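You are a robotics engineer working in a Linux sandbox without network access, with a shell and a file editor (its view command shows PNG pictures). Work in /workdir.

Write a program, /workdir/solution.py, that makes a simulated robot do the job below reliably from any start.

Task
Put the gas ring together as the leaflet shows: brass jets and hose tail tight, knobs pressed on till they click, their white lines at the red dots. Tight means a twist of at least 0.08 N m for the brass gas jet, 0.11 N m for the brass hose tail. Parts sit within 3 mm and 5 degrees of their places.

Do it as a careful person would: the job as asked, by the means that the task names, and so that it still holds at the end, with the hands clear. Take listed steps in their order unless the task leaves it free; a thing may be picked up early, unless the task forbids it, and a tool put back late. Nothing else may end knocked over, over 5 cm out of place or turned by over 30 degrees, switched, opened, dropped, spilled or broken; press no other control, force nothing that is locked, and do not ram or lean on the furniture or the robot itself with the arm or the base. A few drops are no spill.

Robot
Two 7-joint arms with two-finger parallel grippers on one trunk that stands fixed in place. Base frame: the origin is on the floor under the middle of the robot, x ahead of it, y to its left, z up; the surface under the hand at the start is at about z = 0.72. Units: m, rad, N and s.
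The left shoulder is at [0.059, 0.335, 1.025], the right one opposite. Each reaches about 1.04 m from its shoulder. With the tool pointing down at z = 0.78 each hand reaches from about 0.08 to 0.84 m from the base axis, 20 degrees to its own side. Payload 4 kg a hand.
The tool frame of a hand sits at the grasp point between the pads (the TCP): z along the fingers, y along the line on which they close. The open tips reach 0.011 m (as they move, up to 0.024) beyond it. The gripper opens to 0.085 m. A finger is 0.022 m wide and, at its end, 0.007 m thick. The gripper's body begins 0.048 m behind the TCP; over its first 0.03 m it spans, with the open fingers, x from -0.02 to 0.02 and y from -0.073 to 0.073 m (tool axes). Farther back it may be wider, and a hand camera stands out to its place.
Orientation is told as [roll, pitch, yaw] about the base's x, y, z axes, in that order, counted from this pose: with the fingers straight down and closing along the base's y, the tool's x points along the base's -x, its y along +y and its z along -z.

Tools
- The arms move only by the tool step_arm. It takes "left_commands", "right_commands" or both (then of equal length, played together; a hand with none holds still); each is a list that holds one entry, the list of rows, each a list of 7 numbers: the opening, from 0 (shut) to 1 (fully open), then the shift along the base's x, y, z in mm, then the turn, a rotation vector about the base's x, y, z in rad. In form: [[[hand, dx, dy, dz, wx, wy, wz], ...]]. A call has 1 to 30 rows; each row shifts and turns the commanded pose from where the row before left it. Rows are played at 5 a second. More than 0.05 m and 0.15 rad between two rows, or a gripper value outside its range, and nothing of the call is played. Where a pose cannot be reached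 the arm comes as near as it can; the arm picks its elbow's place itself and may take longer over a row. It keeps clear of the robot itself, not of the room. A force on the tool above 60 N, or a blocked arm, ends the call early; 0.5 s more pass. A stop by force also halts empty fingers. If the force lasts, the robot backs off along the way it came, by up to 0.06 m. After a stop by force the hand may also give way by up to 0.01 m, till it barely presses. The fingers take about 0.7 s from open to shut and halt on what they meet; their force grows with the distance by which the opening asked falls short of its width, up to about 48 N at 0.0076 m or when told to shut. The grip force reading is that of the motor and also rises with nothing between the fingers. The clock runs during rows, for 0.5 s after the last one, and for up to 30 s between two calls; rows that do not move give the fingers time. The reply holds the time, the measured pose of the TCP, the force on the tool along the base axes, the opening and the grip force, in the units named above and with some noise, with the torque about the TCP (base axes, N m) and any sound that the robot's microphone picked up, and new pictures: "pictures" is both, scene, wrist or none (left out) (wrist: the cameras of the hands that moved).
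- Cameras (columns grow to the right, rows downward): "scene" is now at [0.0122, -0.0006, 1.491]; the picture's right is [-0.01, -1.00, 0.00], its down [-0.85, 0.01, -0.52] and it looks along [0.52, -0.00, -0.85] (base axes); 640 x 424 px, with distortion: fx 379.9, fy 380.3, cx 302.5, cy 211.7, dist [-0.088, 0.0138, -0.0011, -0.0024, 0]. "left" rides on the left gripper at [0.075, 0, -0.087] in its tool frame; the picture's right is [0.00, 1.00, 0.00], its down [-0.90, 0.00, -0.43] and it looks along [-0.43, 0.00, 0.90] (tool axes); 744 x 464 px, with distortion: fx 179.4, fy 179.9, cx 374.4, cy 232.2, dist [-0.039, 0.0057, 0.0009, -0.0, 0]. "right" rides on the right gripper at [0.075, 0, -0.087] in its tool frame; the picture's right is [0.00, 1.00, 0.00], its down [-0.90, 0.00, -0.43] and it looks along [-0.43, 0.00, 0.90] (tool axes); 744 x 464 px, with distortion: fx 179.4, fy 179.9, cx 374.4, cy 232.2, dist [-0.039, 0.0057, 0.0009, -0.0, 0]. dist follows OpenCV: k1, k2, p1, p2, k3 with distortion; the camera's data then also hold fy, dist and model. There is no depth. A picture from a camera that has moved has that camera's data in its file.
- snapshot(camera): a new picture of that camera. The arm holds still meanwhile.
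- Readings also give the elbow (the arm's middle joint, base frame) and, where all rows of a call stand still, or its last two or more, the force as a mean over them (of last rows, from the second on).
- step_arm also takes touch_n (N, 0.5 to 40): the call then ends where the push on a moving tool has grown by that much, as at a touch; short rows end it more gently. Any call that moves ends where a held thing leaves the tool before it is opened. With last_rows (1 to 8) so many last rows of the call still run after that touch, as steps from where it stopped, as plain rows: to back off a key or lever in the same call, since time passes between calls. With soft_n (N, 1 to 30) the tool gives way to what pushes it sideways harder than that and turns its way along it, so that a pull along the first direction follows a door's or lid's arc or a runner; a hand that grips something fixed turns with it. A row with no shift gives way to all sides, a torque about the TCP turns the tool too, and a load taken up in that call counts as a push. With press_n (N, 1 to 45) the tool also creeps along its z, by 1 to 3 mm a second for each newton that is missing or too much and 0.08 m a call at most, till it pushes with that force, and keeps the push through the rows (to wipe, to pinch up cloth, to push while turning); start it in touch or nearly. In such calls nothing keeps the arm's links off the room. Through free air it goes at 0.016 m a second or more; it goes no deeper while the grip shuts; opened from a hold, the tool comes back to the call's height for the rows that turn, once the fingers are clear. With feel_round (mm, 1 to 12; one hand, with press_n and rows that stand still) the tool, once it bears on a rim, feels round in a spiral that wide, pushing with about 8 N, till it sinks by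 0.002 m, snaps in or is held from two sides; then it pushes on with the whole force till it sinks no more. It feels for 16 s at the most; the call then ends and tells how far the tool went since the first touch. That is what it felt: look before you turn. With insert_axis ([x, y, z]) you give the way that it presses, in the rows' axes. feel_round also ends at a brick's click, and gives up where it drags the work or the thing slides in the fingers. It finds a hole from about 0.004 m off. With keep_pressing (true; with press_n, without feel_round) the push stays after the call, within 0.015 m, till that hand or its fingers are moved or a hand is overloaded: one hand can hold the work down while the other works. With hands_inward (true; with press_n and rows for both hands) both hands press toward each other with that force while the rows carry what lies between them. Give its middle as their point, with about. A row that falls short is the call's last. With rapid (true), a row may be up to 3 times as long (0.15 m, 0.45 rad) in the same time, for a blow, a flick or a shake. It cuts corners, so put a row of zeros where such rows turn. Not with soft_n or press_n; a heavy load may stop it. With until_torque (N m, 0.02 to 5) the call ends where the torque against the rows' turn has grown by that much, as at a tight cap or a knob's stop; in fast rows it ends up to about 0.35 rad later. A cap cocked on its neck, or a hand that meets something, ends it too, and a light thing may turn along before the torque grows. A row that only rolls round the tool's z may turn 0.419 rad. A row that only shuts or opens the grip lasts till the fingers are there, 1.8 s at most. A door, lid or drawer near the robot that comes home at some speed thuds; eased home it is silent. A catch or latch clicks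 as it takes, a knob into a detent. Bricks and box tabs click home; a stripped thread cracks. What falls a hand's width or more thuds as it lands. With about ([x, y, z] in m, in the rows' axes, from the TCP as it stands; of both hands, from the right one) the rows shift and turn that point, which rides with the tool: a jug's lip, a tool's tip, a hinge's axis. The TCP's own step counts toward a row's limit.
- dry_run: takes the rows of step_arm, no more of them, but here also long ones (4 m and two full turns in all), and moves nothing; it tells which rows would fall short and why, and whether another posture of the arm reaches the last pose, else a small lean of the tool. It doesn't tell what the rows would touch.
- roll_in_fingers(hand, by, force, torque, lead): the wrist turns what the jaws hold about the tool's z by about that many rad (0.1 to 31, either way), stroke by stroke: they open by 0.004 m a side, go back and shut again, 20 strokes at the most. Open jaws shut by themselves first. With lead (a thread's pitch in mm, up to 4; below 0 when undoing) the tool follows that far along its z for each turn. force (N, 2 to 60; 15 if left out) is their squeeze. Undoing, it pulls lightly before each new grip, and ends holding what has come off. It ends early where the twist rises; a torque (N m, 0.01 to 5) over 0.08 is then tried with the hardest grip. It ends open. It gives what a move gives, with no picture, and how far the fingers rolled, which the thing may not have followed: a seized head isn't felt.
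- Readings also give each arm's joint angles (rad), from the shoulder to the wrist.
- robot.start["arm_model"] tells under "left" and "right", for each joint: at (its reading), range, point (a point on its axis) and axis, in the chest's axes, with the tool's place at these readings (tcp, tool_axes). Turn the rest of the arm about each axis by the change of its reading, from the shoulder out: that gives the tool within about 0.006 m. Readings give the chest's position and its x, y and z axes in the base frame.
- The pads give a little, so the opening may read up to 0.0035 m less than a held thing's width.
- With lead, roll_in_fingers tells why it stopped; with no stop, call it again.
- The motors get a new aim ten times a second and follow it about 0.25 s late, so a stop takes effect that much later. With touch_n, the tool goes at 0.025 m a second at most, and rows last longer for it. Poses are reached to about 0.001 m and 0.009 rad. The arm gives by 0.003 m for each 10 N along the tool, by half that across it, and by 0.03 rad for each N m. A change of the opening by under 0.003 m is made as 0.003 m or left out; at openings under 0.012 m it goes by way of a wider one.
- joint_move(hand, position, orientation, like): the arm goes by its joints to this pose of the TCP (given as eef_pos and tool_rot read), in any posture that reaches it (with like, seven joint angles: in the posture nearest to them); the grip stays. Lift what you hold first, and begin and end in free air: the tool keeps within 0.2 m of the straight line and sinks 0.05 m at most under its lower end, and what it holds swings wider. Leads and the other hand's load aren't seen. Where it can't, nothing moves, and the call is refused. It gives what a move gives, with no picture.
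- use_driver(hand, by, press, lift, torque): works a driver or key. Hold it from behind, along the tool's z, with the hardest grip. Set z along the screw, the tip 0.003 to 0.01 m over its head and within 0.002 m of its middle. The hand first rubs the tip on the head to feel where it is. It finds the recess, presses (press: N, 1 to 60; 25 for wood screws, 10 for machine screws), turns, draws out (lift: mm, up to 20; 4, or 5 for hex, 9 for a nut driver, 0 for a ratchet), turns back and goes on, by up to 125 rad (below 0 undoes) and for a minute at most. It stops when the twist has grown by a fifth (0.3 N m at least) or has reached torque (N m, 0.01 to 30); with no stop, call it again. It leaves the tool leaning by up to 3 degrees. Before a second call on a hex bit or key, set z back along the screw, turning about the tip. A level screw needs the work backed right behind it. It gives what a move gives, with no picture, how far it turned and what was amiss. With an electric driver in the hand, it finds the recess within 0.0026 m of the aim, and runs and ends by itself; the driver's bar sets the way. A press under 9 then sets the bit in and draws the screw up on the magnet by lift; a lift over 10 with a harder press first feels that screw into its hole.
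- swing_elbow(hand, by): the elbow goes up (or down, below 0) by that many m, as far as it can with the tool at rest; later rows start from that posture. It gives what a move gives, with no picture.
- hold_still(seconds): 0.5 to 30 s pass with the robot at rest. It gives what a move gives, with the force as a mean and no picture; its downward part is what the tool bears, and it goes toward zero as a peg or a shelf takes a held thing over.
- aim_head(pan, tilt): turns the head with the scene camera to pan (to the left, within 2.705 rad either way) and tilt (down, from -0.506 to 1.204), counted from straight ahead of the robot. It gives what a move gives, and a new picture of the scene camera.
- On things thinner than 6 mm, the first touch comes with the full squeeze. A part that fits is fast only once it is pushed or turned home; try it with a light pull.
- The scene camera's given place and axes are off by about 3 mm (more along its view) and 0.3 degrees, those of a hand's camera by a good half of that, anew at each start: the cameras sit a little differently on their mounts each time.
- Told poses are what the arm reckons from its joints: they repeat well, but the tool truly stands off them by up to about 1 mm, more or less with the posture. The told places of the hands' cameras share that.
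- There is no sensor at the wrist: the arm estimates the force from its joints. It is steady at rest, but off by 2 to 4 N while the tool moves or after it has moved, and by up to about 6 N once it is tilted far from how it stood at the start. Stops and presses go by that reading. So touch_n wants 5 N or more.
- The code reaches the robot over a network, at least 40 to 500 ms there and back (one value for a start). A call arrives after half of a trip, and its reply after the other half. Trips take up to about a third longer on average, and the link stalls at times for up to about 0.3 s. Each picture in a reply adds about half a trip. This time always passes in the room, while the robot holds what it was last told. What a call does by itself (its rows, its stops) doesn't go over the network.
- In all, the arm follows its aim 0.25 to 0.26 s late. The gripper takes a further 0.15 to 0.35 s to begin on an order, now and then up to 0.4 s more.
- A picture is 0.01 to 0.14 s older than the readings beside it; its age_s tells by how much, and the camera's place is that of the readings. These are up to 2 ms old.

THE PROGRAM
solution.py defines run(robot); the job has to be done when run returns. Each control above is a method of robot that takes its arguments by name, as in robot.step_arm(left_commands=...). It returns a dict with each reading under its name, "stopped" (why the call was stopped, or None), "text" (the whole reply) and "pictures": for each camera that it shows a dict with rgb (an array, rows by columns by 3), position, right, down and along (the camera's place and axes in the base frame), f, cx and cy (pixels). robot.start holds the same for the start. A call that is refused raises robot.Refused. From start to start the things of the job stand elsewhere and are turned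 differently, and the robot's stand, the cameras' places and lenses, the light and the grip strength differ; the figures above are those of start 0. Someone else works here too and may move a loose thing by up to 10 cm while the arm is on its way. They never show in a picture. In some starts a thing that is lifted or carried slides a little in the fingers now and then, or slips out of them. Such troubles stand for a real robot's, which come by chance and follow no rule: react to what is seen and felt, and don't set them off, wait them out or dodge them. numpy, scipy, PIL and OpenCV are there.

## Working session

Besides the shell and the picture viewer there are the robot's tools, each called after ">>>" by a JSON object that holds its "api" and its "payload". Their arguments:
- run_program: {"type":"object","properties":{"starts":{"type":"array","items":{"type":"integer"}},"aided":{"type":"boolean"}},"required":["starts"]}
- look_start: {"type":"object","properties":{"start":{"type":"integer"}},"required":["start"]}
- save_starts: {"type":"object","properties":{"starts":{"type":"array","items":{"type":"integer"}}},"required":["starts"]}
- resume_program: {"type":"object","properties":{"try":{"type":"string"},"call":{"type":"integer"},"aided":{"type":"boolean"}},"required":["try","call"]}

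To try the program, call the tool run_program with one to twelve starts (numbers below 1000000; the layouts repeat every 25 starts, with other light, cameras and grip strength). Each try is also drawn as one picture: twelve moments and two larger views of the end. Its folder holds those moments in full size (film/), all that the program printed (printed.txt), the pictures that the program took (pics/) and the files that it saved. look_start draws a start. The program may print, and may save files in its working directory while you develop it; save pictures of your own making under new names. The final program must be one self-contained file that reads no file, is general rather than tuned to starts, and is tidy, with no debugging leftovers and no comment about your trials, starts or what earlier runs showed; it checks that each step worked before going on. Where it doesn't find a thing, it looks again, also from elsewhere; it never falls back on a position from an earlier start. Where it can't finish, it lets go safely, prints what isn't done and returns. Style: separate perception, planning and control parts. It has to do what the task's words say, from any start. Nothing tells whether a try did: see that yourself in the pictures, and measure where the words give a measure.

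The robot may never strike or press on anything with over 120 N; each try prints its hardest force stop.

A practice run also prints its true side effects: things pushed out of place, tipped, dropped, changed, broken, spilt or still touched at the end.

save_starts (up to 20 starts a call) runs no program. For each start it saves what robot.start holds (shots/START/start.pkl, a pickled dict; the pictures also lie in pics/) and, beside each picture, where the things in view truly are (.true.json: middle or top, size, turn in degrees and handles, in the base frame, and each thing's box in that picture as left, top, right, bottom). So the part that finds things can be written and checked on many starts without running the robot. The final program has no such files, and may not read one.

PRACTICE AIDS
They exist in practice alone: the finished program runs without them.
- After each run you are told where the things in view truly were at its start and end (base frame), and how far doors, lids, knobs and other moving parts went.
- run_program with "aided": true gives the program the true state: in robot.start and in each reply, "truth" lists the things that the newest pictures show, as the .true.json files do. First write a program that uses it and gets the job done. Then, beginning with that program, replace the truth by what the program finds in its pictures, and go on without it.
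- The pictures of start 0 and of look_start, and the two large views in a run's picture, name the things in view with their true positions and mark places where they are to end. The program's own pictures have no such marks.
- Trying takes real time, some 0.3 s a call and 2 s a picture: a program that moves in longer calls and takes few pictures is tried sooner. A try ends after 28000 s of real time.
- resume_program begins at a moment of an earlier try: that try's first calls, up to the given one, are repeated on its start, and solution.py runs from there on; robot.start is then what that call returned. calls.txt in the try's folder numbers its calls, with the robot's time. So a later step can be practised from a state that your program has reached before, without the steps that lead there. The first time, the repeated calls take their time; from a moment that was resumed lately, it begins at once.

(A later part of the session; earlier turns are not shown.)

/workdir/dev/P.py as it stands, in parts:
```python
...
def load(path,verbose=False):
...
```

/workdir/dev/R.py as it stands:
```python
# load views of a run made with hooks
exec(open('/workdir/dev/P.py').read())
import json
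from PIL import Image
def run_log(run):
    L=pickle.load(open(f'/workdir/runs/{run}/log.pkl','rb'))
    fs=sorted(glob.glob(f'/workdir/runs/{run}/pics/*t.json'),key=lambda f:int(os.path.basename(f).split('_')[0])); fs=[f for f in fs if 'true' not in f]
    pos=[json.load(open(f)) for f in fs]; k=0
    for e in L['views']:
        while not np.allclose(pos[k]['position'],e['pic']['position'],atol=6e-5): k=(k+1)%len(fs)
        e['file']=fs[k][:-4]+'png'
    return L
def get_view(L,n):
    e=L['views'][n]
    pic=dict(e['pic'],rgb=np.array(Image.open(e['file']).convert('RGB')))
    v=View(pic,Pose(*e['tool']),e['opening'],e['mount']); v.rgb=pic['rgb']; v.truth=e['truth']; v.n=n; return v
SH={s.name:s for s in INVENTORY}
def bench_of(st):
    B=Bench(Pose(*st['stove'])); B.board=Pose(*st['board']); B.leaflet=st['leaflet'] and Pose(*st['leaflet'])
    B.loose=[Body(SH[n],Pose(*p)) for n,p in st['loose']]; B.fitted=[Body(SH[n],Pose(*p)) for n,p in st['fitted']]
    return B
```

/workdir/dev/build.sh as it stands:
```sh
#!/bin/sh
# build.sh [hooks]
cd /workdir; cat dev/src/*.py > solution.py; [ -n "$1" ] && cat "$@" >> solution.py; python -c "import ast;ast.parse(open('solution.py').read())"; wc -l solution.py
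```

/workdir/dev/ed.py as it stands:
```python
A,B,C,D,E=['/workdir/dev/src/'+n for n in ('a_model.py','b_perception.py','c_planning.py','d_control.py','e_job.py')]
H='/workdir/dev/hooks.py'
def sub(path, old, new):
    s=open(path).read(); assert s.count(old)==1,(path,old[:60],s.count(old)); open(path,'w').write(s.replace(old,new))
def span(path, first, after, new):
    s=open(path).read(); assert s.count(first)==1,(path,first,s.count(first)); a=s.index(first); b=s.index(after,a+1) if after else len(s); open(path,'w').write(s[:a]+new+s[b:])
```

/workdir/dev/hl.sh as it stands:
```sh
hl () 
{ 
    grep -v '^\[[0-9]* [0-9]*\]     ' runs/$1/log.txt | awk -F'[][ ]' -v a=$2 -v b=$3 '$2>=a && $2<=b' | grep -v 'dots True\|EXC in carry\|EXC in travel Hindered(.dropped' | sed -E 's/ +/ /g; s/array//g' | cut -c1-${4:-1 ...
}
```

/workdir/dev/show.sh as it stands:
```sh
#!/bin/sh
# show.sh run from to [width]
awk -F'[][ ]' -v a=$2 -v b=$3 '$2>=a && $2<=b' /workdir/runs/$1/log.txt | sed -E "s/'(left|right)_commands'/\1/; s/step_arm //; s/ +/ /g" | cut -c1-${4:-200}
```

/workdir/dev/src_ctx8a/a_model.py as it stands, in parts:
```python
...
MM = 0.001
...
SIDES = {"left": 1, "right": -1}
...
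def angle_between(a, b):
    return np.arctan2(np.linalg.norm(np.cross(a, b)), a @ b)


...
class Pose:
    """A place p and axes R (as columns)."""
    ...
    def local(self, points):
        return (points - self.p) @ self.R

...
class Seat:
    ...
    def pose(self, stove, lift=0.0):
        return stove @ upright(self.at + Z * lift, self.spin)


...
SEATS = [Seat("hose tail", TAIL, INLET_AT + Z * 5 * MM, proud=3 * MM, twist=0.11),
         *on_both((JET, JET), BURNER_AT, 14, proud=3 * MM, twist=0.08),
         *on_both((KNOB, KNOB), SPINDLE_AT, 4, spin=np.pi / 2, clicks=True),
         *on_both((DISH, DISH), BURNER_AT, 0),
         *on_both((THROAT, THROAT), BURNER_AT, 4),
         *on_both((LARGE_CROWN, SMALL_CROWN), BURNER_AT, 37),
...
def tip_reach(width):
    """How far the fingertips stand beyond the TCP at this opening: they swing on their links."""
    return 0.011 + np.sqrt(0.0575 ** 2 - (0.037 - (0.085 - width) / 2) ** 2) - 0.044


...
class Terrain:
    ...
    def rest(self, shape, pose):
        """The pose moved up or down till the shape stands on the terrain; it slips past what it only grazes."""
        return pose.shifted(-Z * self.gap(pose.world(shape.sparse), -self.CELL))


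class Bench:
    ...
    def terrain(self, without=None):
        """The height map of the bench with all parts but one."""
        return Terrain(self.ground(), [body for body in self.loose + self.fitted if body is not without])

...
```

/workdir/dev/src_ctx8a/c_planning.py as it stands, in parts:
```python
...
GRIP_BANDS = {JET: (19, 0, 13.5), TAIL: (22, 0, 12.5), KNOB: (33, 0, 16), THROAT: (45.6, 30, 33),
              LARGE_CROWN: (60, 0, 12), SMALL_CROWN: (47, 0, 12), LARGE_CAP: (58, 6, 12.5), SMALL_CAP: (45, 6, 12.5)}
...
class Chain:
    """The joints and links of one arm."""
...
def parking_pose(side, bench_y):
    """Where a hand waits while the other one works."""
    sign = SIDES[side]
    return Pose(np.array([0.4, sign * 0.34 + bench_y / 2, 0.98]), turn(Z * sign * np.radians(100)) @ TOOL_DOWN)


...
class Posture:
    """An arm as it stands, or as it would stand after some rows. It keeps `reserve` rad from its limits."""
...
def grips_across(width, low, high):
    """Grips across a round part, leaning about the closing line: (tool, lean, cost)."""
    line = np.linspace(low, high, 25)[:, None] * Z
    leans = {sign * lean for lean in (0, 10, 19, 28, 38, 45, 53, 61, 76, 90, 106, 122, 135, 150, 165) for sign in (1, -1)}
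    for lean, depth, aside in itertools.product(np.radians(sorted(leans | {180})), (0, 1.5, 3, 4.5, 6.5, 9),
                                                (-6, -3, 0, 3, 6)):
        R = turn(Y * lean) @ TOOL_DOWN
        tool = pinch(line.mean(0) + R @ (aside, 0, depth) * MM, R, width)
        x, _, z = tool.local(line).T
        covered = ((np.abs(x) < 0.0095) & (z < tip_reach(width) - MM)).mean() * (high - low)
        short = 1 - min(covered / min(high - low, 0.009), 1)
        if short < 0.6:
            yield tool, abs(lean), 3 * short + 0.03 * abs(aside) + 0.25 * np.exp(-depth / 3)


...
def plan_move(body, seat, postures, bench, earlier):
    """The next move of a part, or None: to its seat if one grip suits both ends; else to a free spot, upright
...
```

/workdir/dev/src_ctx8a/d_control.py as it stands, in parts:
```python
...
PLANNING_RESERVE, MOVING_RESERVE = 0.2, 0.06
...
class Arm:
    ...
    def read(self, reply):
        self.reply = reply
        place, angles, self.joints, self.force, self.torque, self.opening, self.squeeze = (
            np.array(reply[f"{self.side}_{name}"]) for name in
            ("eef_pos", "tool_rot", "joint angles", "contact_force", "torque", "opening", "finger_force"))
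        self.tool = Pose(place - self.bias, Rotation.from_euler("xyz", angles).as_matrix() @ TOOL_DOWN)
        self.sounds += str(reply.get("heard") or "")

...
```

>>> {"api": "run_program", "payload": {"starts": [100,105,132,133,134,137], "aided": true}}

```text
start 100: the program ran to its end; ended at 1009 s after 444 calls; force stops 0; side effects: none; picture: runs/017_start100/film.png
truly, at the start (base frame, m): burner drip ring middle [0.516, 0.457, 0.737], turned -20.0 degrees; burner throat middle [0.856, 0.276, 0.739], turned 90.0 degrees; large flame crown middle [0.527, 0.079, 0.736], turned 5.0 degrees; large burner cap middle [0.535, 0.332, 0.737], turned -36.0 degrees; round pan support middle [0.723, 0.405, 0.763], turned -90.0 degrees; burner drip ring middle [0.518, -0.339, 0.737], turned 71.0 degrees; burner throat middle [0.799, -0.187, 0.749], turned -136.0 degrees; small flame crown middle [0.698, 0.275, 0.736], turned 5.0 degrees; small burner cap middle [0.547, -0.2, 0.737], turned -64.0 degrees; round pan support middle [0.703, -0.402, 0.763], turned -21.0 degrees; brass gas jet middle [0.555, 0.143, 0.739], turned -1.0 degrees; gas ring knob middle [0.514, 0.167, 0.74], turned 12.0 degrees; brass gas jet middle [0.54, -0.043, 0.739], turned 0.0 degrees; gas ring knob middle [0.559, -0.129, 0.74], turned 81.0 degrees; brass hose tail middle [0.502, 0.008, 0.734], turned 138.0 degrees; table gas ring middle [0.693, 0.043, 0.761], turned -90.0 degrees
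truly, at the end (base frame, m): burner drip ring middle [0.717, 0.14, 0.779], turned 112.0 degrees; burner throat middle [0.718, 0.141, 0.795], turned 81.0 degrees; large flame crown middle [0.717, 0.14, 0.815], turned 17.0 degrees; large burner cap middle [0.717, 0.14, 0.822], turned -51.0 degrees; round pan support middle [0.717, 0.14, 0.805], turned 180.0 degrees; burner drip ring middle [0.717, -0.054, 0.779], turned 101.0 degrees; burner throat middle [0.717, -0.054, 0.795], turned -120.0 degrees; small flame crown middle [0.718, -0.054, 0.815], turned 37.0 degrees; small burner cap middle [0.717, -0.054, 0.822], turned 25.0 degrees; round pan support middle [0.717, -0.054, 0.805], turned 0.0 degrees; gas ring knob middle [0.618, 0.091, 0.785], turned -90.0 degrees; gas ring knob middle [0.618, -0.006, 0.785], turned -90.0 degrees; brass hose tail middle [0.773, 0.043, 0.794], turned 84.0 degrees
The gas ring is put together.
[444 1009] end; cpu 63 rss 466

start 105: the program ran to its end; ended at 973 s after 445 calls; force stops 0; side effects: none; picture: runs/017_start105/film.png
truly, at the start (base frame, m): burner drip ring middle [0.524, 0.46, 0.737], turned -105.0 degrees; burner throat middle [0.838, 0.282, 0.739], turned -179.0 degrees; large flame crown middle [0.675, -0.197, 0.736], turned -90.0 degrees; large burner cap middle [0.521, 0.29, 0.737], turned 94.0 degrees; round pan support middle [0.765, 0.419, 0.763], turned 125.0 degrees; burner drip ring middle [0.523, -0.349, 0.737], turned -119.0 degrees; burner throat middle [0.832, -0.19, 0.739], turned -138.0 degrees; small flame crown middle [0.604, 0.305, 0.736], turned 101.0 degrees; small burner cap middle [0.501, -0.225, 0.734], turned 161.0 degrees; round pan support middle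 [0.723, -0.319, 0.763], turned -90.0 degrees; brass gas jet middle [0.535, 0.08, 0.739], turned -146.0 degrees; gas ring knob middle [0.511, 0.155, 0.74], turned -78.0 degrees; brass gas jet middle [0.566, 0.002, 0.739], turned 94.0 degrees; gas ring knob middle [0.517, -0.032, 0.74], turned -143.0 degrees; brass hose tail middle [0.543, 0.043, 0.748], turned -90.0 degrees; table gas ring middle [0.693, 0.043, 0.761], turned -90.0 degrees
truly, at the end (base frame, m): burner drip ring middle [0.717, 0.141, 0.779], turned -149.0 degrees; burner throat middle [0.717, 0.139, 0.795], turned 158.0 degrees; large flame crown middle [0.717, 0.139, 0.815], turned 29.0 degrees; large burner cap middle [0.717, 0.14, 0.822], turned 84.0 degrees; round pan support middle [0.718, 0.14, 0.805], turned 90.0 degrees; burner drip ring middle [0.717, -0.054, 0.779], turned -119.0 degrees; burner throat middle [0.717, -0.055, 0.795], turned -107.0 degrees; small flame crown middle [0.718, -0.054, 0.815], turned 145.0 degrees; small burner cap middle [0.718, -0.054, 0.822], turned 10.0 degrees; round pan support middle [0.718, -0.054, 0.805], turned -90.0 degrees; gas ring knob middle [0.619, 0.091, 0.785], turned -90.0 degrees; gas ring knob middle [0.619, -0.006, 0.785], turned -90.0 degrees; brass hose tail middle [0.774, 0.043, 0.794], turned -165.0 degrees
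The gas ring is put together.
[445 973] end; cpu 51 rss 442

start 132: the program ran to its end; ended at 1173 s after 504 calls; force stops 0; side effects: none; picture: runs/017_start132/film.png
truly, at the start (base frame, m): burner drip ring middle [0.558, 0.52, 0.737], turned 161.0 degrees; burner throat middle [0.76, 0.328, 0.749], turned -90.0 degrees; large flame crown middle [0.691, -0.204, 0.736], turned -103.0 degrees; large burner cap middle [0.539, 0.353, 0.737], turned -88.0 degrees; round pan support middle [0.764, 0.468, 0.763], turned -61.0 degrees; burner drip ring middle [0.549, -0.331, 0.737], turned 47.0 degrees; burner throat middle [0.848, -0.091, 0.739], turned 167.0 degrees; small flame crown middle [0.675, 0.333, 0.736], turned -90.0 degrees; small burner cap middle [0.516, -0.18, 0.737], turned -98.0 degrees; round pan support middle [0.725, -0.328, 0.763], turned 3.0 degrees; brass gas jet middle [0.543, 0.153, 0.739], turned -90.0 degrees; gas ring knob middle [0.534, 0.199, 0.74], turned -107.0 degrees; brass gas jet middle [0.533, 0.018, 0.739], turned 105.0 degrees; gas ring knob middle [0.534, -0.066, 0.74], turned 33.0 degrees; brass hose tail middle [0.506, 0.074, 0.734], turned -157.0 degrees; table gas ring middle [0.693, 0.093, 0.761], turned -90.0 degrees
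truly, at the end (base frame, m): burner drip ring middle [0.718, 0.189, 0.779], turned 112.0 degrees; burner throat middle [0.718, 0.19, 0.795], turned -107.0 degrees; large flame crown middle [0.718, 0.19, 0.815], turned -24.0 degrees; large burner cap middle [0.718, 0.189, 0.822], turned -96.0 degrees; round pan support middle [0.717, 0.19, 0.805], turned -90.0 degrees; burner drip ring middle [0.717, -0.005, 0.779], turned 16.0 degrees; burner throat middle [0.717, -0.004, 0.795], turned -137.0 degrees; small flame crown middle [0.716, -0.004, 0.815], turned -65.0 degrees; small burner cap middle [0.717, -0.004, 0.822], turned -174.0 degrees; round pan support middle [0.717, -0.005, 0.805], turned 0.0 degrees; gas ring knob middle [0.618, 0.141, 0.785], turned -91.0 degrees; gas ring knob middle [0.618, 0.044, 0.785], turned -89.0 degrees; brass hose tail middle [0.773, 0.093, 0.794], turned -40.0 degrees
The gas ring is put together.
[504 1172] end; cpu 83 rss 456

start 133: the program ran to its end; ended at 1127 s after 478 calls; force stops 0; side effects: none; picture: runs/017_start133/film.png
truly, at the start (base frame, m): burner drip ring middle [0.543, 0.463, 0.737], turned -17.0 degrees; burner throat middle [0.784, 0.3, 0.749], turned -106.0 degrees; large flame crown middle [0.56, -0.294, 0.736], turned 91.0 degrees; large burner cap middle [0.54, 0.274, 0.737], turned 157.0 degrees; round pan support middle [0.782, 0.444, 0.761], turned 65.0 degrees; burner drip ring middle [0.515, -0.404, 0.735], turned -17.0 degrees; burner throat middle [0.821, -0.195, 0.739], turned 79.0 degrees; small flame crown middle [0.669, 0.295, 0.736], turned 135.0 degrees; small burner cap middle [0.503, -0.207, 0.735], turned -134.0 degrees; round pan support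 middle [0.714, -0.361, 0.763], turned -94.0 degrees; brass gas jet middle [0.533, 0.088, 0.739], turned -59.0 degrees; gas ring knob middle [0.555, 0.171, 0.74], turned 62.0 degrees; brass gas jet middle [0.555, -0.033, 0.739], turned -88.0 degrees; gas ring knob middle [0.526, -0.107, 0.74], turned -109.0 degrees; brass hose tail middle [0.555, 0.028, 0.739], turned -146.0 degrees; table gas ring middle [0.693, 0.043, 0.761], turned -90.0 degrees
truly, at the end (base frame, m): burner drip ring middle [0.717, 0.141, 0.779], turned -62.0 degrees; burner throat middle [0.717, 0.14, 0.795], turned -121.0 degrees; large flame crown middle [0.717, 0.14, 0.815], turned 60.0 degrees; large burner cap middle [0.717, 0.14, 0.822], turned 154.0 degrees; round pan support middle [0.717, 0.141, 0.805], turned 0.0 degrees; burner drip ring middle [0.718, -0.053, 0.779], turned -180.0 degrees; burner throat middle [0.718, -0.054, 0.795], turned 91.0 degrees; small flame crown middle [0.718, -0.054, 0.815], turned 152.0 degrees; small burner cap middle [0.718, -0.053, 0.822], turned 94.0 degrees; round pan support middle [0.717, -0.055, 0.805], turned -90.0 degrees; gas ring knob middle [0.618, 0.092, 0.785], turned -90.0 degrees; gas ring knob middle [0.618, -0.005, 0.785], turned -90.0 degrees; brass hose tail middle [0.773, 0.043, 0.794], turned 165.0 degrees
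The gas ring is put together.
[478 1127] end; cpu 59 rss 436

start 134: the program ran to its end; ended at 1156 s after 541 calls; force stops 1, the hardest at 60 N; side effects: none; picture: runs/017_start134/film.png
truly, at the start (base frame, m): burner drip ring middle [0.568, 0.418, 0.737], turned -90.0 degrees; burner throat middle [0.83, 0.331, 0.739], turned 82.0 degrees; large flame crown middle [0.675, -0.197, 0.736], turned -90.0 degrees; large burner cap middle [0.537, 0.271, 0.737], turned 134.0 degrees; round pan support middle [0.716, 0.463, 0.763], turned 11.0 degrees; burner drip ring middle [0.528, -0.407, 0.736], turned 109.0 degrees; burner throat middle [0.76, -0.192, 0.749], turned -90.0 degrees; small flame crown middle [0.656, 0.305, 0.736], turned -51.0 degrees; small burner cap middle [0.524, -0.229, 0.737], turned -88.0 degrees; round pan support middle [0.71, -0.369, 0.763], turned 140.0 degrees; brass gas jet middle [0.543, 0.103, 0.739], turned -90.0 degrees; gas ring knob middle [0.54, 0.183, 0.74], turned -115.0 degrees; brass gas jet middle [0.552, 0.023, 0.739], turned -144.0 degrees; gas ring knob middle [0.553, -0.16, 0.74], turned -45.0 degrees; brass hose tail middle [0.556, 0.062, 0.739], turned -175.0 degrees; table gas ring middle [0.693, 0.043, 0.761], turned -90.0 degrees
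truly, at the end (base frame, m): burner drip ring middle [0.717, 0.14, 0.779], turned 105.0 degrees; burner throat middle [0.717, 0.139, 0.795], turned 52.0 degrees; large flame crown middle [0.717, 0.139, 0.815], turned -122.0 degrees; large burner cap middle [0.717, 0.139, 0.822], turned 48.0 degrees; round pan support middle [0.717, 0.14, 0.805], turned 0.0 degrees; burner drip ring middle [0.717, -0.054, 0.779], turned -76.0 degrees; burner throat middle [0.717, -0.054, 0.795], turned -76.0 degrees; small flame crown middle [0.718, -0.054, 0.815], turned -121.0 degrees; small burner cap middle [0.718, -0.054, 0.822], turned -174.0 degrees; round pan support middle [0.717, -0.054, 0.805], turned 180.0 degrees; gas ring knob middle [0.618, 0.091, 0.785], turned -91.0 degrees; gas ring knob middle [0.618, -0.006, 0.785], turned -90.0 degrees; brass hose tail middle [0.773, 0.043, 0.794], turned -120.0 degrees
The gas ring is put together.
[541 1156] end; cpu 76 rss 521

start 137: the program ran to its end; ended at 1132 s after 470 calls; force stops 0; side effects: none; picture: runs/017_start137/film.png
truly, at the start (base frame, m): burner drip ring middle [0.539, 0.495, 0.737], turned 177.0 degrees; burner throat middle [0.843, 0.41, 0.739], turned 12.0 degrees; large flame crown middle [0.675, -0.097, 0.736], turned -90.0 degrees; large burner cap middle [0.543, 0.393, 0.737], turned 89.0 degrees; round pan support middle [0.73, 0.569, 0.763], turned 162.0 degrees; burner drip ring middle [0.534, -0.252, 0.737], turned -17.0 degrees; burner throat middle [0.76, -0.092, 0.749], turned -90.0 degrees; small flame crown middle [0.685, 0.433, 0.736], turned -135.0 degrees; small burner cap middle [0.501, -0.082, 0.734], turned -158.0 degrees; round pan support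 middle [0.723, -0.219, 0.763], turned -90.0 degrees; brass gas jet middle [0.543, 0.203, 0.739], turned -90.0 degrees; gas ring knob middle [0.556, 0.274, 0.74], turned 16.0 degrees; brass gas jet middle [0.525, 0.127, 0.739], turned 56.0 degrees; gas ring knob middle [0.54, 0.003, 0.74], turned -65.0 degrees; brass hose tail middle [0.545, 0.164, 0.739], turned -75.0 degrees; table gas ring middle [0.693, 0.143, 0.761], turned -90.0 degrees
truly, at the end (base frame, m): burner drip ring middle [0.718, 0.239, 0.779], turned -50.0 degrees; burner throat middle [0.718, 0.24, 0.795], turned -16.0 degrees; large flame crown middle [0.718, 0.24, 0.815], turned -45.0 degrees; large burner cap middle [0.718, 0.24, 0.822], turned 70.0 degrees; round pan support middle [0.718, 0.241, 0.805], turned 90.0 degrees; burner drip ring middle [0.717, 0.045, 0.779], turned -16.0 degrees; burner throat middle [0.718, 0.046, 0.795], turned -75.0 degrees; small flame crown middle [0.717, 0.046, 0.815], turned -167.0 degrees; small burner cap middle [0.717, 0.045, 0.822], turned 12.0 degrees; round pan support middle [0.716, 0.045, 0.805], turned -90.0 degrees; gas ring knob middle [0.618, 0.191, 0.785], turned -91.0 degrees; gas ring knob middle [0.618, 0.094, 0.785], turned -90.0 degrees; brass hose tail middle [0.773, 0.143, 0.794], turned -165.0 degrees; gas ring board middle [0.655, 0.143, 0.725], turned -90.0 degrees
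The gas ring is put together.
[470 1132] end; cpu 61 rss 441
```

```bash
cd /workdir; cp -r dev/src dev/src_ctx8a; source dev/hl.sh; for r in 100 105 132 133 134 137; do echo "== $r"; grep -E 'STOP|EXC|SEARCH|FOUND|deliver False|screw|press|STOVE|measure_stove None|dots False|HEARD' runs/017_start$r/log.txt | grep -v '^\[[0-9]* [0-9]*\]     ' | cut -c1-150; done
```

```text
== 100
[113 286] screw True
[166 415] screw True
[244 569] screw True
[268 618] HEARD snap
[268 618] press True
[273 629] EXC in carry Hindered("it isn't where it was")
[276 635] SEARCH right knob [ 559.1 -128.9  740.9]
[282 652] FOUND knob [537.4 -90.7 740.9] tilt 0 yaw -98 score 0.58 TRUE err [ 0.4 -0.7  0.9] tilt 0 yaw 83.0 z [0.73, 0.75] spinerr -1
[300 691] HEARD snap
[300 691] press True
== 105
[109 274] screw True
[162 404] screw True
[240 557] screw True
[265 602] HEARD snap
[265 602] press True
[287 641] HEARD snap
[287 641] press True
== 132
[141 357] screw True
[194 488] screw True
[272 652] screw True
[296 699] HEARD snap
[296 699] press True
[319 742] HEARD snap
[319 742] press True
[395 914] STOP stopped in row 5 (left hand): the held thing left the tool; the commanded pose is now the measured one
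[395 914] EXC in travel Hindered('stopped in row 5 (left hand): the held thing left the tool; the commanded pose is now the 
[395 914] deliver False off [-33.1 271.6  32. ] o 0.0208
[395 914] deliver False off [  8.6 -65.8 111. ] o 0.0208
[395 914] EXC in carry Slipped('it slips from the fingers')
[398 918] SEARCH right small flame crown [683.6 267.6 847.3]
[404 934] FOUND small flame crown [675.6 334.2 736.3] tilt 0 yaw 1 score 0.62 TRUE err [-0.4  0.2  0.3] tilt 0 yaw -94.0 z [0.73, 0.742]
[452 1036] STOP stopped in row 7 (left hand): the held thing left the tool; the commanded pose is now the measured one
[452 1036] EXC in travel Hindered('stopped in row 7 (left hand): the held thing left the tool; the commanded pose is now the 
[452 1036] deliver False off [ 31.2 174.1  78.7] o 0.0
[452 1036] deliver False off [ -15.8 -103.9  120.7] o 0.0
[452 1036] EXC in carry Slipped('it slips from the fingers')
[455 1041] SEARCH left pan support [748.  364.2 884. ]
[461 1067] FOUND pan support [726.7 472.3 763.3] tilt 0 yaw 83 score 0.60 TRUE err [-0.3  0.3  0.3] tilt 0 yaw -52.0 z [0.73, 0.796] spinerr 0
[480 1110] STOP stopped in row 6 (right hand): the held thing left the tool; the commanded pose is now the measured one
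[480 1110] EXC in travel Hindered('stopped in row 6 (right hand): the held thing left the tool; the commanded pose is now the
[480 1110] deliver False off [  13.2 -272.4   78.5] o 0.0
[480 1110] deliver False off [  4.8  52.  120.5] o 0.0
[480 1110] EXC in carry Slipped('it slips from the fingers')
[483 1116] SEARCH right pan support [ 730.7 -276.3  883.7]
[489 1142] FOUND pan support [ 702.5 -310.5  763.3] tilt 0 yaw 33 score 0.66 TRUE err [0.5 0.5 0.3] tilt 0 yaw -12.0 z [0.73, 0.796] spinerr -0
== 133
[127 333] screw True
[180 473] screw True
[258 638] screw True
[283 690] HEARD snap
[283 690] press True
[308 739] HEARD snap
[308 739] press True
== 134
[43 141] EXC in take Hindered("the fingers didn't close on the part")
[43 141] EXC in carry Hindered("the fingers didn't close on the part")
[46 146] SEARCH hose tail [555.7  61.2 739.2]
[54 167] FOUND hose tail [555.7  68.  739. ] tilt 105 yaw -22 score 0.62 TRUE err [-0.3 -0.  -0. ] tilt 106 yaw 133.0 z [0.72, 0.758]
[157 365] screw True
[220 506] screw True
[298 656] screw True
[334 719] HEARD snap
[334 719] press True
[340 730] EXC in carry Hindered("it isn't where it was")
[343 735] SEARCH right knob [ 552.7 -160.4  740.4]
[349 754] FOUND knob [550.5 -68.5 740.4] tilt 0 yaw 145 score 0.54 TRUE err [-0.5 -0.5  0.4] tilt 0 yaw -35.0 z [0.73, 0.75] spinerr 0
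[368 790] HEARD snap
[368 790] press True
[464 1006] STOP stopped in row 11 (left hand): the held thing left the tool; the commanded pose is now the measured one
[464 1006] EXC in travel Hindered('stopped in row 11 (left hand): the held thing left the tool; the commanded pose is now the
[464 1006] deliver False off [ 0.2 -0.7 26. ] o 0.0029
[464 1006] deliver False off [ 180.8 -131.8  111. ] o 0.0029
[464 1006] EXC in carry Slipped('it slips from the fingers')
[467 1010] SEARCH left large burner cap [717.  139.1 848.9]
[483 1044] FOUND large burner cap [709.  133.6 830.5] tilt 7 yaw 3 score 0.61 TRUE err [-0.  -0.4  1.5] tilt 11 yaw 125.0 z [0.816, 0.842]
== 137
[145 381] screw True
[198 518] screw True
[263 666] screw True
[287 716] HEARD snap
[287 716] press True
[311 762] HEARD snap
[311 762] press True
[345 846] EXC in carry Hindered("it isn't where it was")
[348 851] SEARCH left burner throat [843.1 409.6 739.6]
[354 871] FOUND burner throat [849.5 348.6 739.6] tilt 0 yaw -1 score 0.62 TRUE err [-0.5  0.6  0.6] tilt 0 yaw 13.0 z [0.72, 0.758]
```

```bash
cd /workdir; grep -n '!' runs/017_start134/log.txt | grep -v 'touch' | cut -c1-420 | head; echo; dev/show.sh 017_start134 38 46 330; cat runs/017_start134/printed.txt | head; ls runs/017_start134
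```

```text
69:[43 141]     step_arm {'right_commands': 1} [572.8  62.8 778. ] [-0.025, 0.286, -3.058] F [2.1, 1.1, 3.5] T [-0.02, 0.26, -0.14] o 0.0 39.7 q [0.923, 0.934, 0.372, 1.386, -0.251, 0.621, -0.456] !stopped in row 1 (right hand): the force on the tool passed its limit at 60 N (the readings are from after the stop); the commanded pose is now the measured one ['stopped in row 1 (right hand): the force on the tool passed
641:[464 1006]     step_arm {'left_commands': 11} [714.3 139.8 869.3] [-0.003, 0.0, 2.883] F [-0.4, 0.2, -0.2] T [-0.07, -0.04, 0.15] o 0.0029 0.5 q [0.337, 1.077, 0.195, 0.642, -0.171, 1.433, 0.04] !stopped in row 11 (left hand): the held thing left the tool; the commanded pose is now the measured one ['stopped in row 11 (left hand): the held thing left the tool; the commanded pose is now the measured one']

[38 126] {right: 7, 'pictures': 'wrist'} [555.3 62.3 803.6] [0.007, -0.001, -0.438] F [1.0, -0.8, -0.1] T [0.17, 0.24, -0.09] o 0.0 39.8 q [0.55, 1.007, -0.272, 1.054, 0.255, 1.105, 1.89] 
[39 128] {right: 6, 'pictures': 'wrist'} [645.8 19.7 825.8] [-0.007, -0.002, -0.436] F [0.1, -0.1, 0.2] T [-0.11, -0.06, -0.03] o 0.0 39.7 q [0.461, 1.134, -0.278, 0.684, 0.262, 1.349, 2.065] 
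[39 128] dots True [[array([ 0. , -0.2])], [array([ 0.2, -0.3])]]
[39 128] inspect True [32, 33, 34, 35] hose tail [555.7 61.2 739. ] tilt 105 yaw 5 score 0.59 TRUE err [-0.3 -0.8 0. ] tilt 106 yaw -175.0 z [0.723, 0.754]
[39 128] plan hose tail ('right', 15, 16, (array([637.4, 42.4, 786.4]), 106))
[40 135] {right: 23, 'pictures': 'wrist'} [550.9 61.7 824.2] [-0.002, 0.26, -3.063] F [1.2, -0.1, 1.2] T [0.07, 0.2, -0.05] o 0.0348 0.1 q [0.974, 0.852, 0.415, 1.386, -0.229, 0.745, -0.494] 
[40 135] confirm view 36 hose tail [555.7 61.2 739.2] tilt 105 yaw 4 score 0.61 TRUE err [-0.3 -0.8 0.2] tilt 106 yaw -175.0 z [0.723, 0.754] moved [-0.1 0. 0.2]
[41 138] {right: 6, 'touch_n': 9} [563.8 61.6 775.1] [-0.019, 0.26, -3.06] F [1.0, 0.2, 1.4] T [0.07, 0.17, -0.16] o 0.0348 0.2 q [0.925, 0.932, 0.368, 1.388, -0.255, 0.646, -0.457] 
[42 139] {right: 3, 'touch_n': 8} [567.3 62.3 766.4] [-0.017, 0.269, -3.058] F [1.3, 0.0, 0.9] T [0.1, 0.13, -0.07] o 0.0348 0.1 q [0.925, 0.951, 0.368, 1.386, -0.257, 0.623, -0.459] 
[43 141] {right: 1} [572.8 62.8 778. ] [-0.025, 0.286, -3.058] F [2.1, 1.1, 3.5] T [-0.02, 0.26, -0.14] o 0.0 39.7 q [0.923, 0.934, 0.372, 1.386, -0.251, 0.621, -0.456] !stopped in row 1 (right hand): the force on the tool passed its limit at 60 N (the readings are from after the stop); the commanded pose is now the measured one
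[43 141] EXC in take Hindered("the fingers didn't close on the part")
[43 141] EXC in carry Hindered("the fingers didn't close on the part")
[44 142] {right: 1} [571.7 63.2 777.5] [-0.028, 0.279, -3.058] F [1.8, 0.5, 4.3] T [0.21, 0.24, -0.09] o 0.0081 0.9 q [0.918, 0.932, 0.367, 1.384, -0.255, 0.627, -0.452] 
[45 143] {right: 2} [555. 59.9 833.4] [-0.023, 0.281, -3.058] F [0.2, 0.5, 0.1] T [-0.01, -0.13, -0.13] o 0.0081 0.1 q [0.96, 0.824, 0.4, 1.412, -0.22, 0.712, -0.48] 
[46 146] {right: 11} [ 399.5 -320.4 979.9] [-0.002, 0.002, -1.74] F [1.4, 1.4, 0.6] T [-0.13, 0.17, -0.09] o 0.0081 0.0 q [-0.093, 0.159, -0.133, 1.915, 0.023, 1.07, 1.353] 
[46 146] SEARCH hose tail [555.7 61.2 739.2]
The gas ring is put together.
[541 1156] end; cpu 76 rss 521
calls.txt
film
film.png
log.pkl
log.txt
pics
printed.txt
solution.py
```

```bash
cd /workdir; cat dev/Q.py dev/t23.py; cat > dev/t32.py <<'E'
# first plans for all lying / tilted parts in the logged surveys: the grip's depth and lean
exec(open('dev/R.py').read())
runs=sorted(os.path.basename(os.path.dirname(f)) for f in glob.glob('runs/01[4-9]*/log.pkl'))
for run in runs[int(sys.argv[1])::2]:
    L=pickle.load(open(f'runs/{run}/log.pkl','rb'))
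    if not L['states']: continue
    st=L['states'][0]; B=bench_of(st)
    chest=Pose(np.array([0,0,1.025]),np.eye(3)); P={}
    for h in SIDES:
        ch=Chain(L['model'][h],chest); o=parking_pose('left' if h=='right' else 'right',B.board.p[1])
        P[h]=Posture(ch,st['arms'][h][2],Pose(*st['arms'][h][3]),B.wall_y,o.p,PLANNING_RESERVE)
    for b in list(B.loose):
        if b.pose.tilt<.8: continue
        seat=[s for s in SEATS if s.shape is b.shape][0]; out=[]
        for n in range(4):
            m=plan_move(b,seat.pose(B.stove,seat.proud),P,B,[])
            if not m: out.append(None); break
            w,lo,hi=np.array(GRIP_BANDS[b.shape])*MM; x,_,z=m.hold.local(Z*(lo+hi)/2)
            out.append((round(np.degrees(angle_between(m.hold.z,-Z))),round((tip_reach(w)-z)*1000,1),round(x*1000),'seat' if m.to_seat else round(np.degrees(m.goal.tilt))))
            if m.to_seat: break
            b.pose=B.terrain(without=b).rest(b.shape,m.goal)
        print(run,b.shape.name,out,flush=True)
E
(python dev/t32.py 0 > /tmp/a.txt 2>&1 &  python dev/t32.py 1 > /tmp/b.txt 2>&1; wait); sort /tmp/a.txt /tmp/b.txt | sed 's/np.float64//g' > /tmp/before.txt; cat /tmp/before.txt
```

```text
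exec(open('dev/R.py').read())
def cases():
    out=[]
    for s in (104,107,108,109,111,112):
        L=run_log(f'016_start{s}')
        for st in L['states']:
            if 'drop' in st: out.append((s,L,st))
    return out
C=cases()
CHEST=Pose(np.array([0,0,1.025]),np.eye(3))
def postures(L,st,B):
    P={}
    for h in SIDES:
        m,bias,q,tool=st['arms'][h]; ch=Chain(L['model'][h],CHEST); o='right' if h=='left' else 'left'
        P[h]=Posture(ch,q,Pose(*tool),B.wall_y,parking_pose(o,B.board.p[1]).p,PLANNING_RESERVE)
    return P
def setup(i):
    s,L,st=C[i]; d=st['drop']; t=d['truth']; sh=SH[d['shape']]; B=bench_of(st); c=np.array(t['centre'])
    V=[get_view(L,n) for n in d['views']]; W=[get_view(L,n) for n in d['close']]; ter=B.terrain()
    b=recognise(sh,c,W or V,ter); B.loose.append(b); seat=[x for x in SEATS if x.name==d['seat']][0]
    return L,st,B,b,seat,t,V,W
exec(open('dev/Q.py').read())
for i in [int(a) for a in sys.argv[1:]]:
    L,st,B,b,seat,t,V,W=setup(i); P=postures(L,st,B); t0=time.time()
    m=plan_move(b,seat.pose(B.stove,seat.proud),P,B,[]); t1=time.time()-t0
    ter=B.terrain(without=b); tl=lambda p:round(np.degrees(np.arccos(min(1,-p.z[2]))))
    print(i,b.shape.name,(B.stove.local(b.middle)*1000).round(),'tilt',round(np.degrees(b.pose.tilt)),t['tilt'],'score %.2f'%b.score,'picks',[int(np.isfinite(pick_costs(b.shape,b.pose,P,ter,r)).sum()) for r in (1,.5,0)],m and (m.side,m.to_seat,tl(m.pick),tl(m.goal@m.hold),round(np.degrees(m.goal.tilt)),(m.goal.p*1000).round()),'%.0fs'%t1,flush=True)
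014_start26 hose tail [(106, (6.5), 0, 106), (45, (1.5), 0, 0), (19, (3.0), -6, 'seat')]
014_start41 hose tail [(76, (1.5), -6, 18), (19, (6.5), 0, 'seat')]
014_start42 burner throat [(106, (4.5), 0, 80), (38, (3.0), 3, 'seat')]
014_start42 gas jet [(45, (0.0), 3, 0), (0, (4.5), 0, 'seat')]
014_start42 hose tail [(90, (4.5), 0, 106), (61, (0.0), 3, 0), (19, (3.0), -6, 'seat')]
014_start44 gas jet [(150, (0.0), -6, 90), (38, (3.0), -6, 'seat')]
014_start44 hose tail [(61, (0.0), 0, 0), (19, (3.0), -6, 'seat')]
014_start46 burner throat [(106, (9.0), 0, 80), (38, (3.0), 0, 'seat')]
014_start46 hose tail [(90, (1.5), 0, 106), (61, (0.0), 3, 0), (19, (3.0), -6, 'seat')]
015_start103 hose tail [(76, (1.5), 3, 18), (19, (4.5), 0, 'seat')]
015_start106 gas jet [(61, (0.0), -6, 0), (10, (3.0), -3, 'seat')]
015_start106 hose tail [(106, (3.0), 0, 106), (45, (1.5), 0, 0), (19, (3.0), -6, 'seat')]
015_start113 hose tail [(53, (0.0), 0, 0), (19, (3.0), -6, 'seat')]
015_start122 hose tail [(38, (0.0), -6, 'seat')]
015_start46 burner throat [(106, (9.0), 0, 80), (38, (3.0), 0, 'seat')]
015_start46 hose tail [(90, (1.5), 0, 106), (61, (0.0), 3, 0), (19, (3.0), -6, 'seat')]
016_start104 hose tail [(106, (4.5), 0, 106), (53, (1.5), 0, 0), (19, (3.0), -6, 'seat')]
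016_start107 hose tail [(122, (3.0), 3, 106), (45, (1.5), 0, 0), (19, (3.0), -6, 'seat')]
016_start108 hose tail [(61, (-0.0), 3, 0), (19, (3.0), -6, 'seat')]
016_start108 knob [(76, (1.5), 0, 25), (28, (4.5), 0, 'seat')]
016_start109 hose tail [(90, (3.0), -6, 106), (53, (1.5), 0, 0), (19, (3.0), -6, 'seat')]
016_start111 hose tail [(106, (6.5), -3, 106), (61, (1.5), -3, 0), (19, (3.0), -6, 'seat')]
016_start112 hose tail [(106, (3.0), 0, 106), (45, (1.5), 0, 0), (10, (3.0), -6, 'seat')]
017_start100 hose tail [(38, (1.5), -6, 'seat')]
017_start132 hose tail [(122, (3.0), 3, 106), (61, (1.5), -3, 0), (19, (3.0), -6, 'seat')]
017_start133 hose tail [(76, (1.5), 6, 18), (19, (6.5), 0, 'seat')]
017_start134 hose tail [(90, (3.0), -6, 106), (76, (1.5), 6, 18), (19, (6.5), 0, 'seat')]
017_start137 hose tail [(106, (3.0), 0, 106), (45, (1.5), 0, 0), (10, (3.0), -3, 'seat')]
```

```bash
cd /workdir; python - <<'E'
exec(open('/workdir/dev/ed.py').read())
sub(C,"""            yield tool, abs(lean), 3 * short + 0.03 * abs(aside) + 0.25 * np.exp(-depth / 3)
""","""            shallow = (0.25 + 3 * np.sin(lean) ** 6) * np.exp(-depth / 3)
            yield tool, abs(lean), 3 * short + 0.03 * abs(aside) + shallow
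""")
E
(python dev/t32.py 0 > /tmp/a.txt 2>&1 &  python dev/t32.py 1 > /tmp/b.txt 2>&1; wait); sort /tmp/a.txt /tmp/b.txt | sed 's/np.float64//g' > /tmp/after.txt; diff /tmp/before.txt /tmp/after.txt | grep '>'
```

```text
> 014_start26 hose tail [(106, (9.0), 0, 106), (45, (1.5), 0, 0), (19, (3.0), -6, 'seat')]
> 014_start42 burner throat [(106, (6.5), 0, 80), (38, (3.0), 3, 'seat')]
> 014_start42 hose tail [(90, (6.5), 3, 106), (61, (1.5), 3, 0), (19, (3.0), -6, 'seat')]
> 014_start44 hose tail [(53, (0.0), 0, 0), (19, (3.0), -6, 'seat')]
> 014_start46 burner throat [(106, (9.0), 0, 80), (38, (6.5), 3, 'seat')]
> 014_start46 hose tail [(90, (3.0), 6, 106), (61, (1.5), 3, 0), (19, (3.0), -6, 'seat')]
> 015_start46 burner throat [(106, (9.0), 0, 80), (38, (6.5), 3, 'seat')]
> 015_start46 hose tail [(90, (3.0), 6, 106), (61, (1.5), 3, 0), (19, (3.0), -6, 'seat')]
> 016_start107 hose tail [(122, (4.5), 6, 106), (45, (1.5), 0, 0), (19, (3.0), -6, 'seat')]
> 016_start108 knob [(76, (3.0), 0, 25), (28, (4.5), 0, 'seat')]
> 016_start109 hose tail [(90, (6.5), -6, 106), (53, (1.5), 0, 0), (19, (3.0), -6, 'seat')]
> 016_start111 hose tail [(106, (6.5), -3, 106), (53, (1.5), 0, 0), (19, (3.0), -6, 'seat')]
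> 016_start112 hose tail [(106, (4.5), 0, 106), (45, (1.5), 0, 0), (10, (3.0), -6, 'seat')]
> 017_start134 hose tail [(90, (6.5), -6, 106), (76, (3.0), 6, 18), (19, (6.5), 0, 'seat')]
> 017_start137 hose tail [(106, (6.5), 0, 106), (45, (1.5), 0, 0), (10, (3.0), -3, 'seat')]
```

```bash
cd /workdir; dev/build.sh dev/hooks.py dev/drops.py
```

```text
1968 solution.py
```

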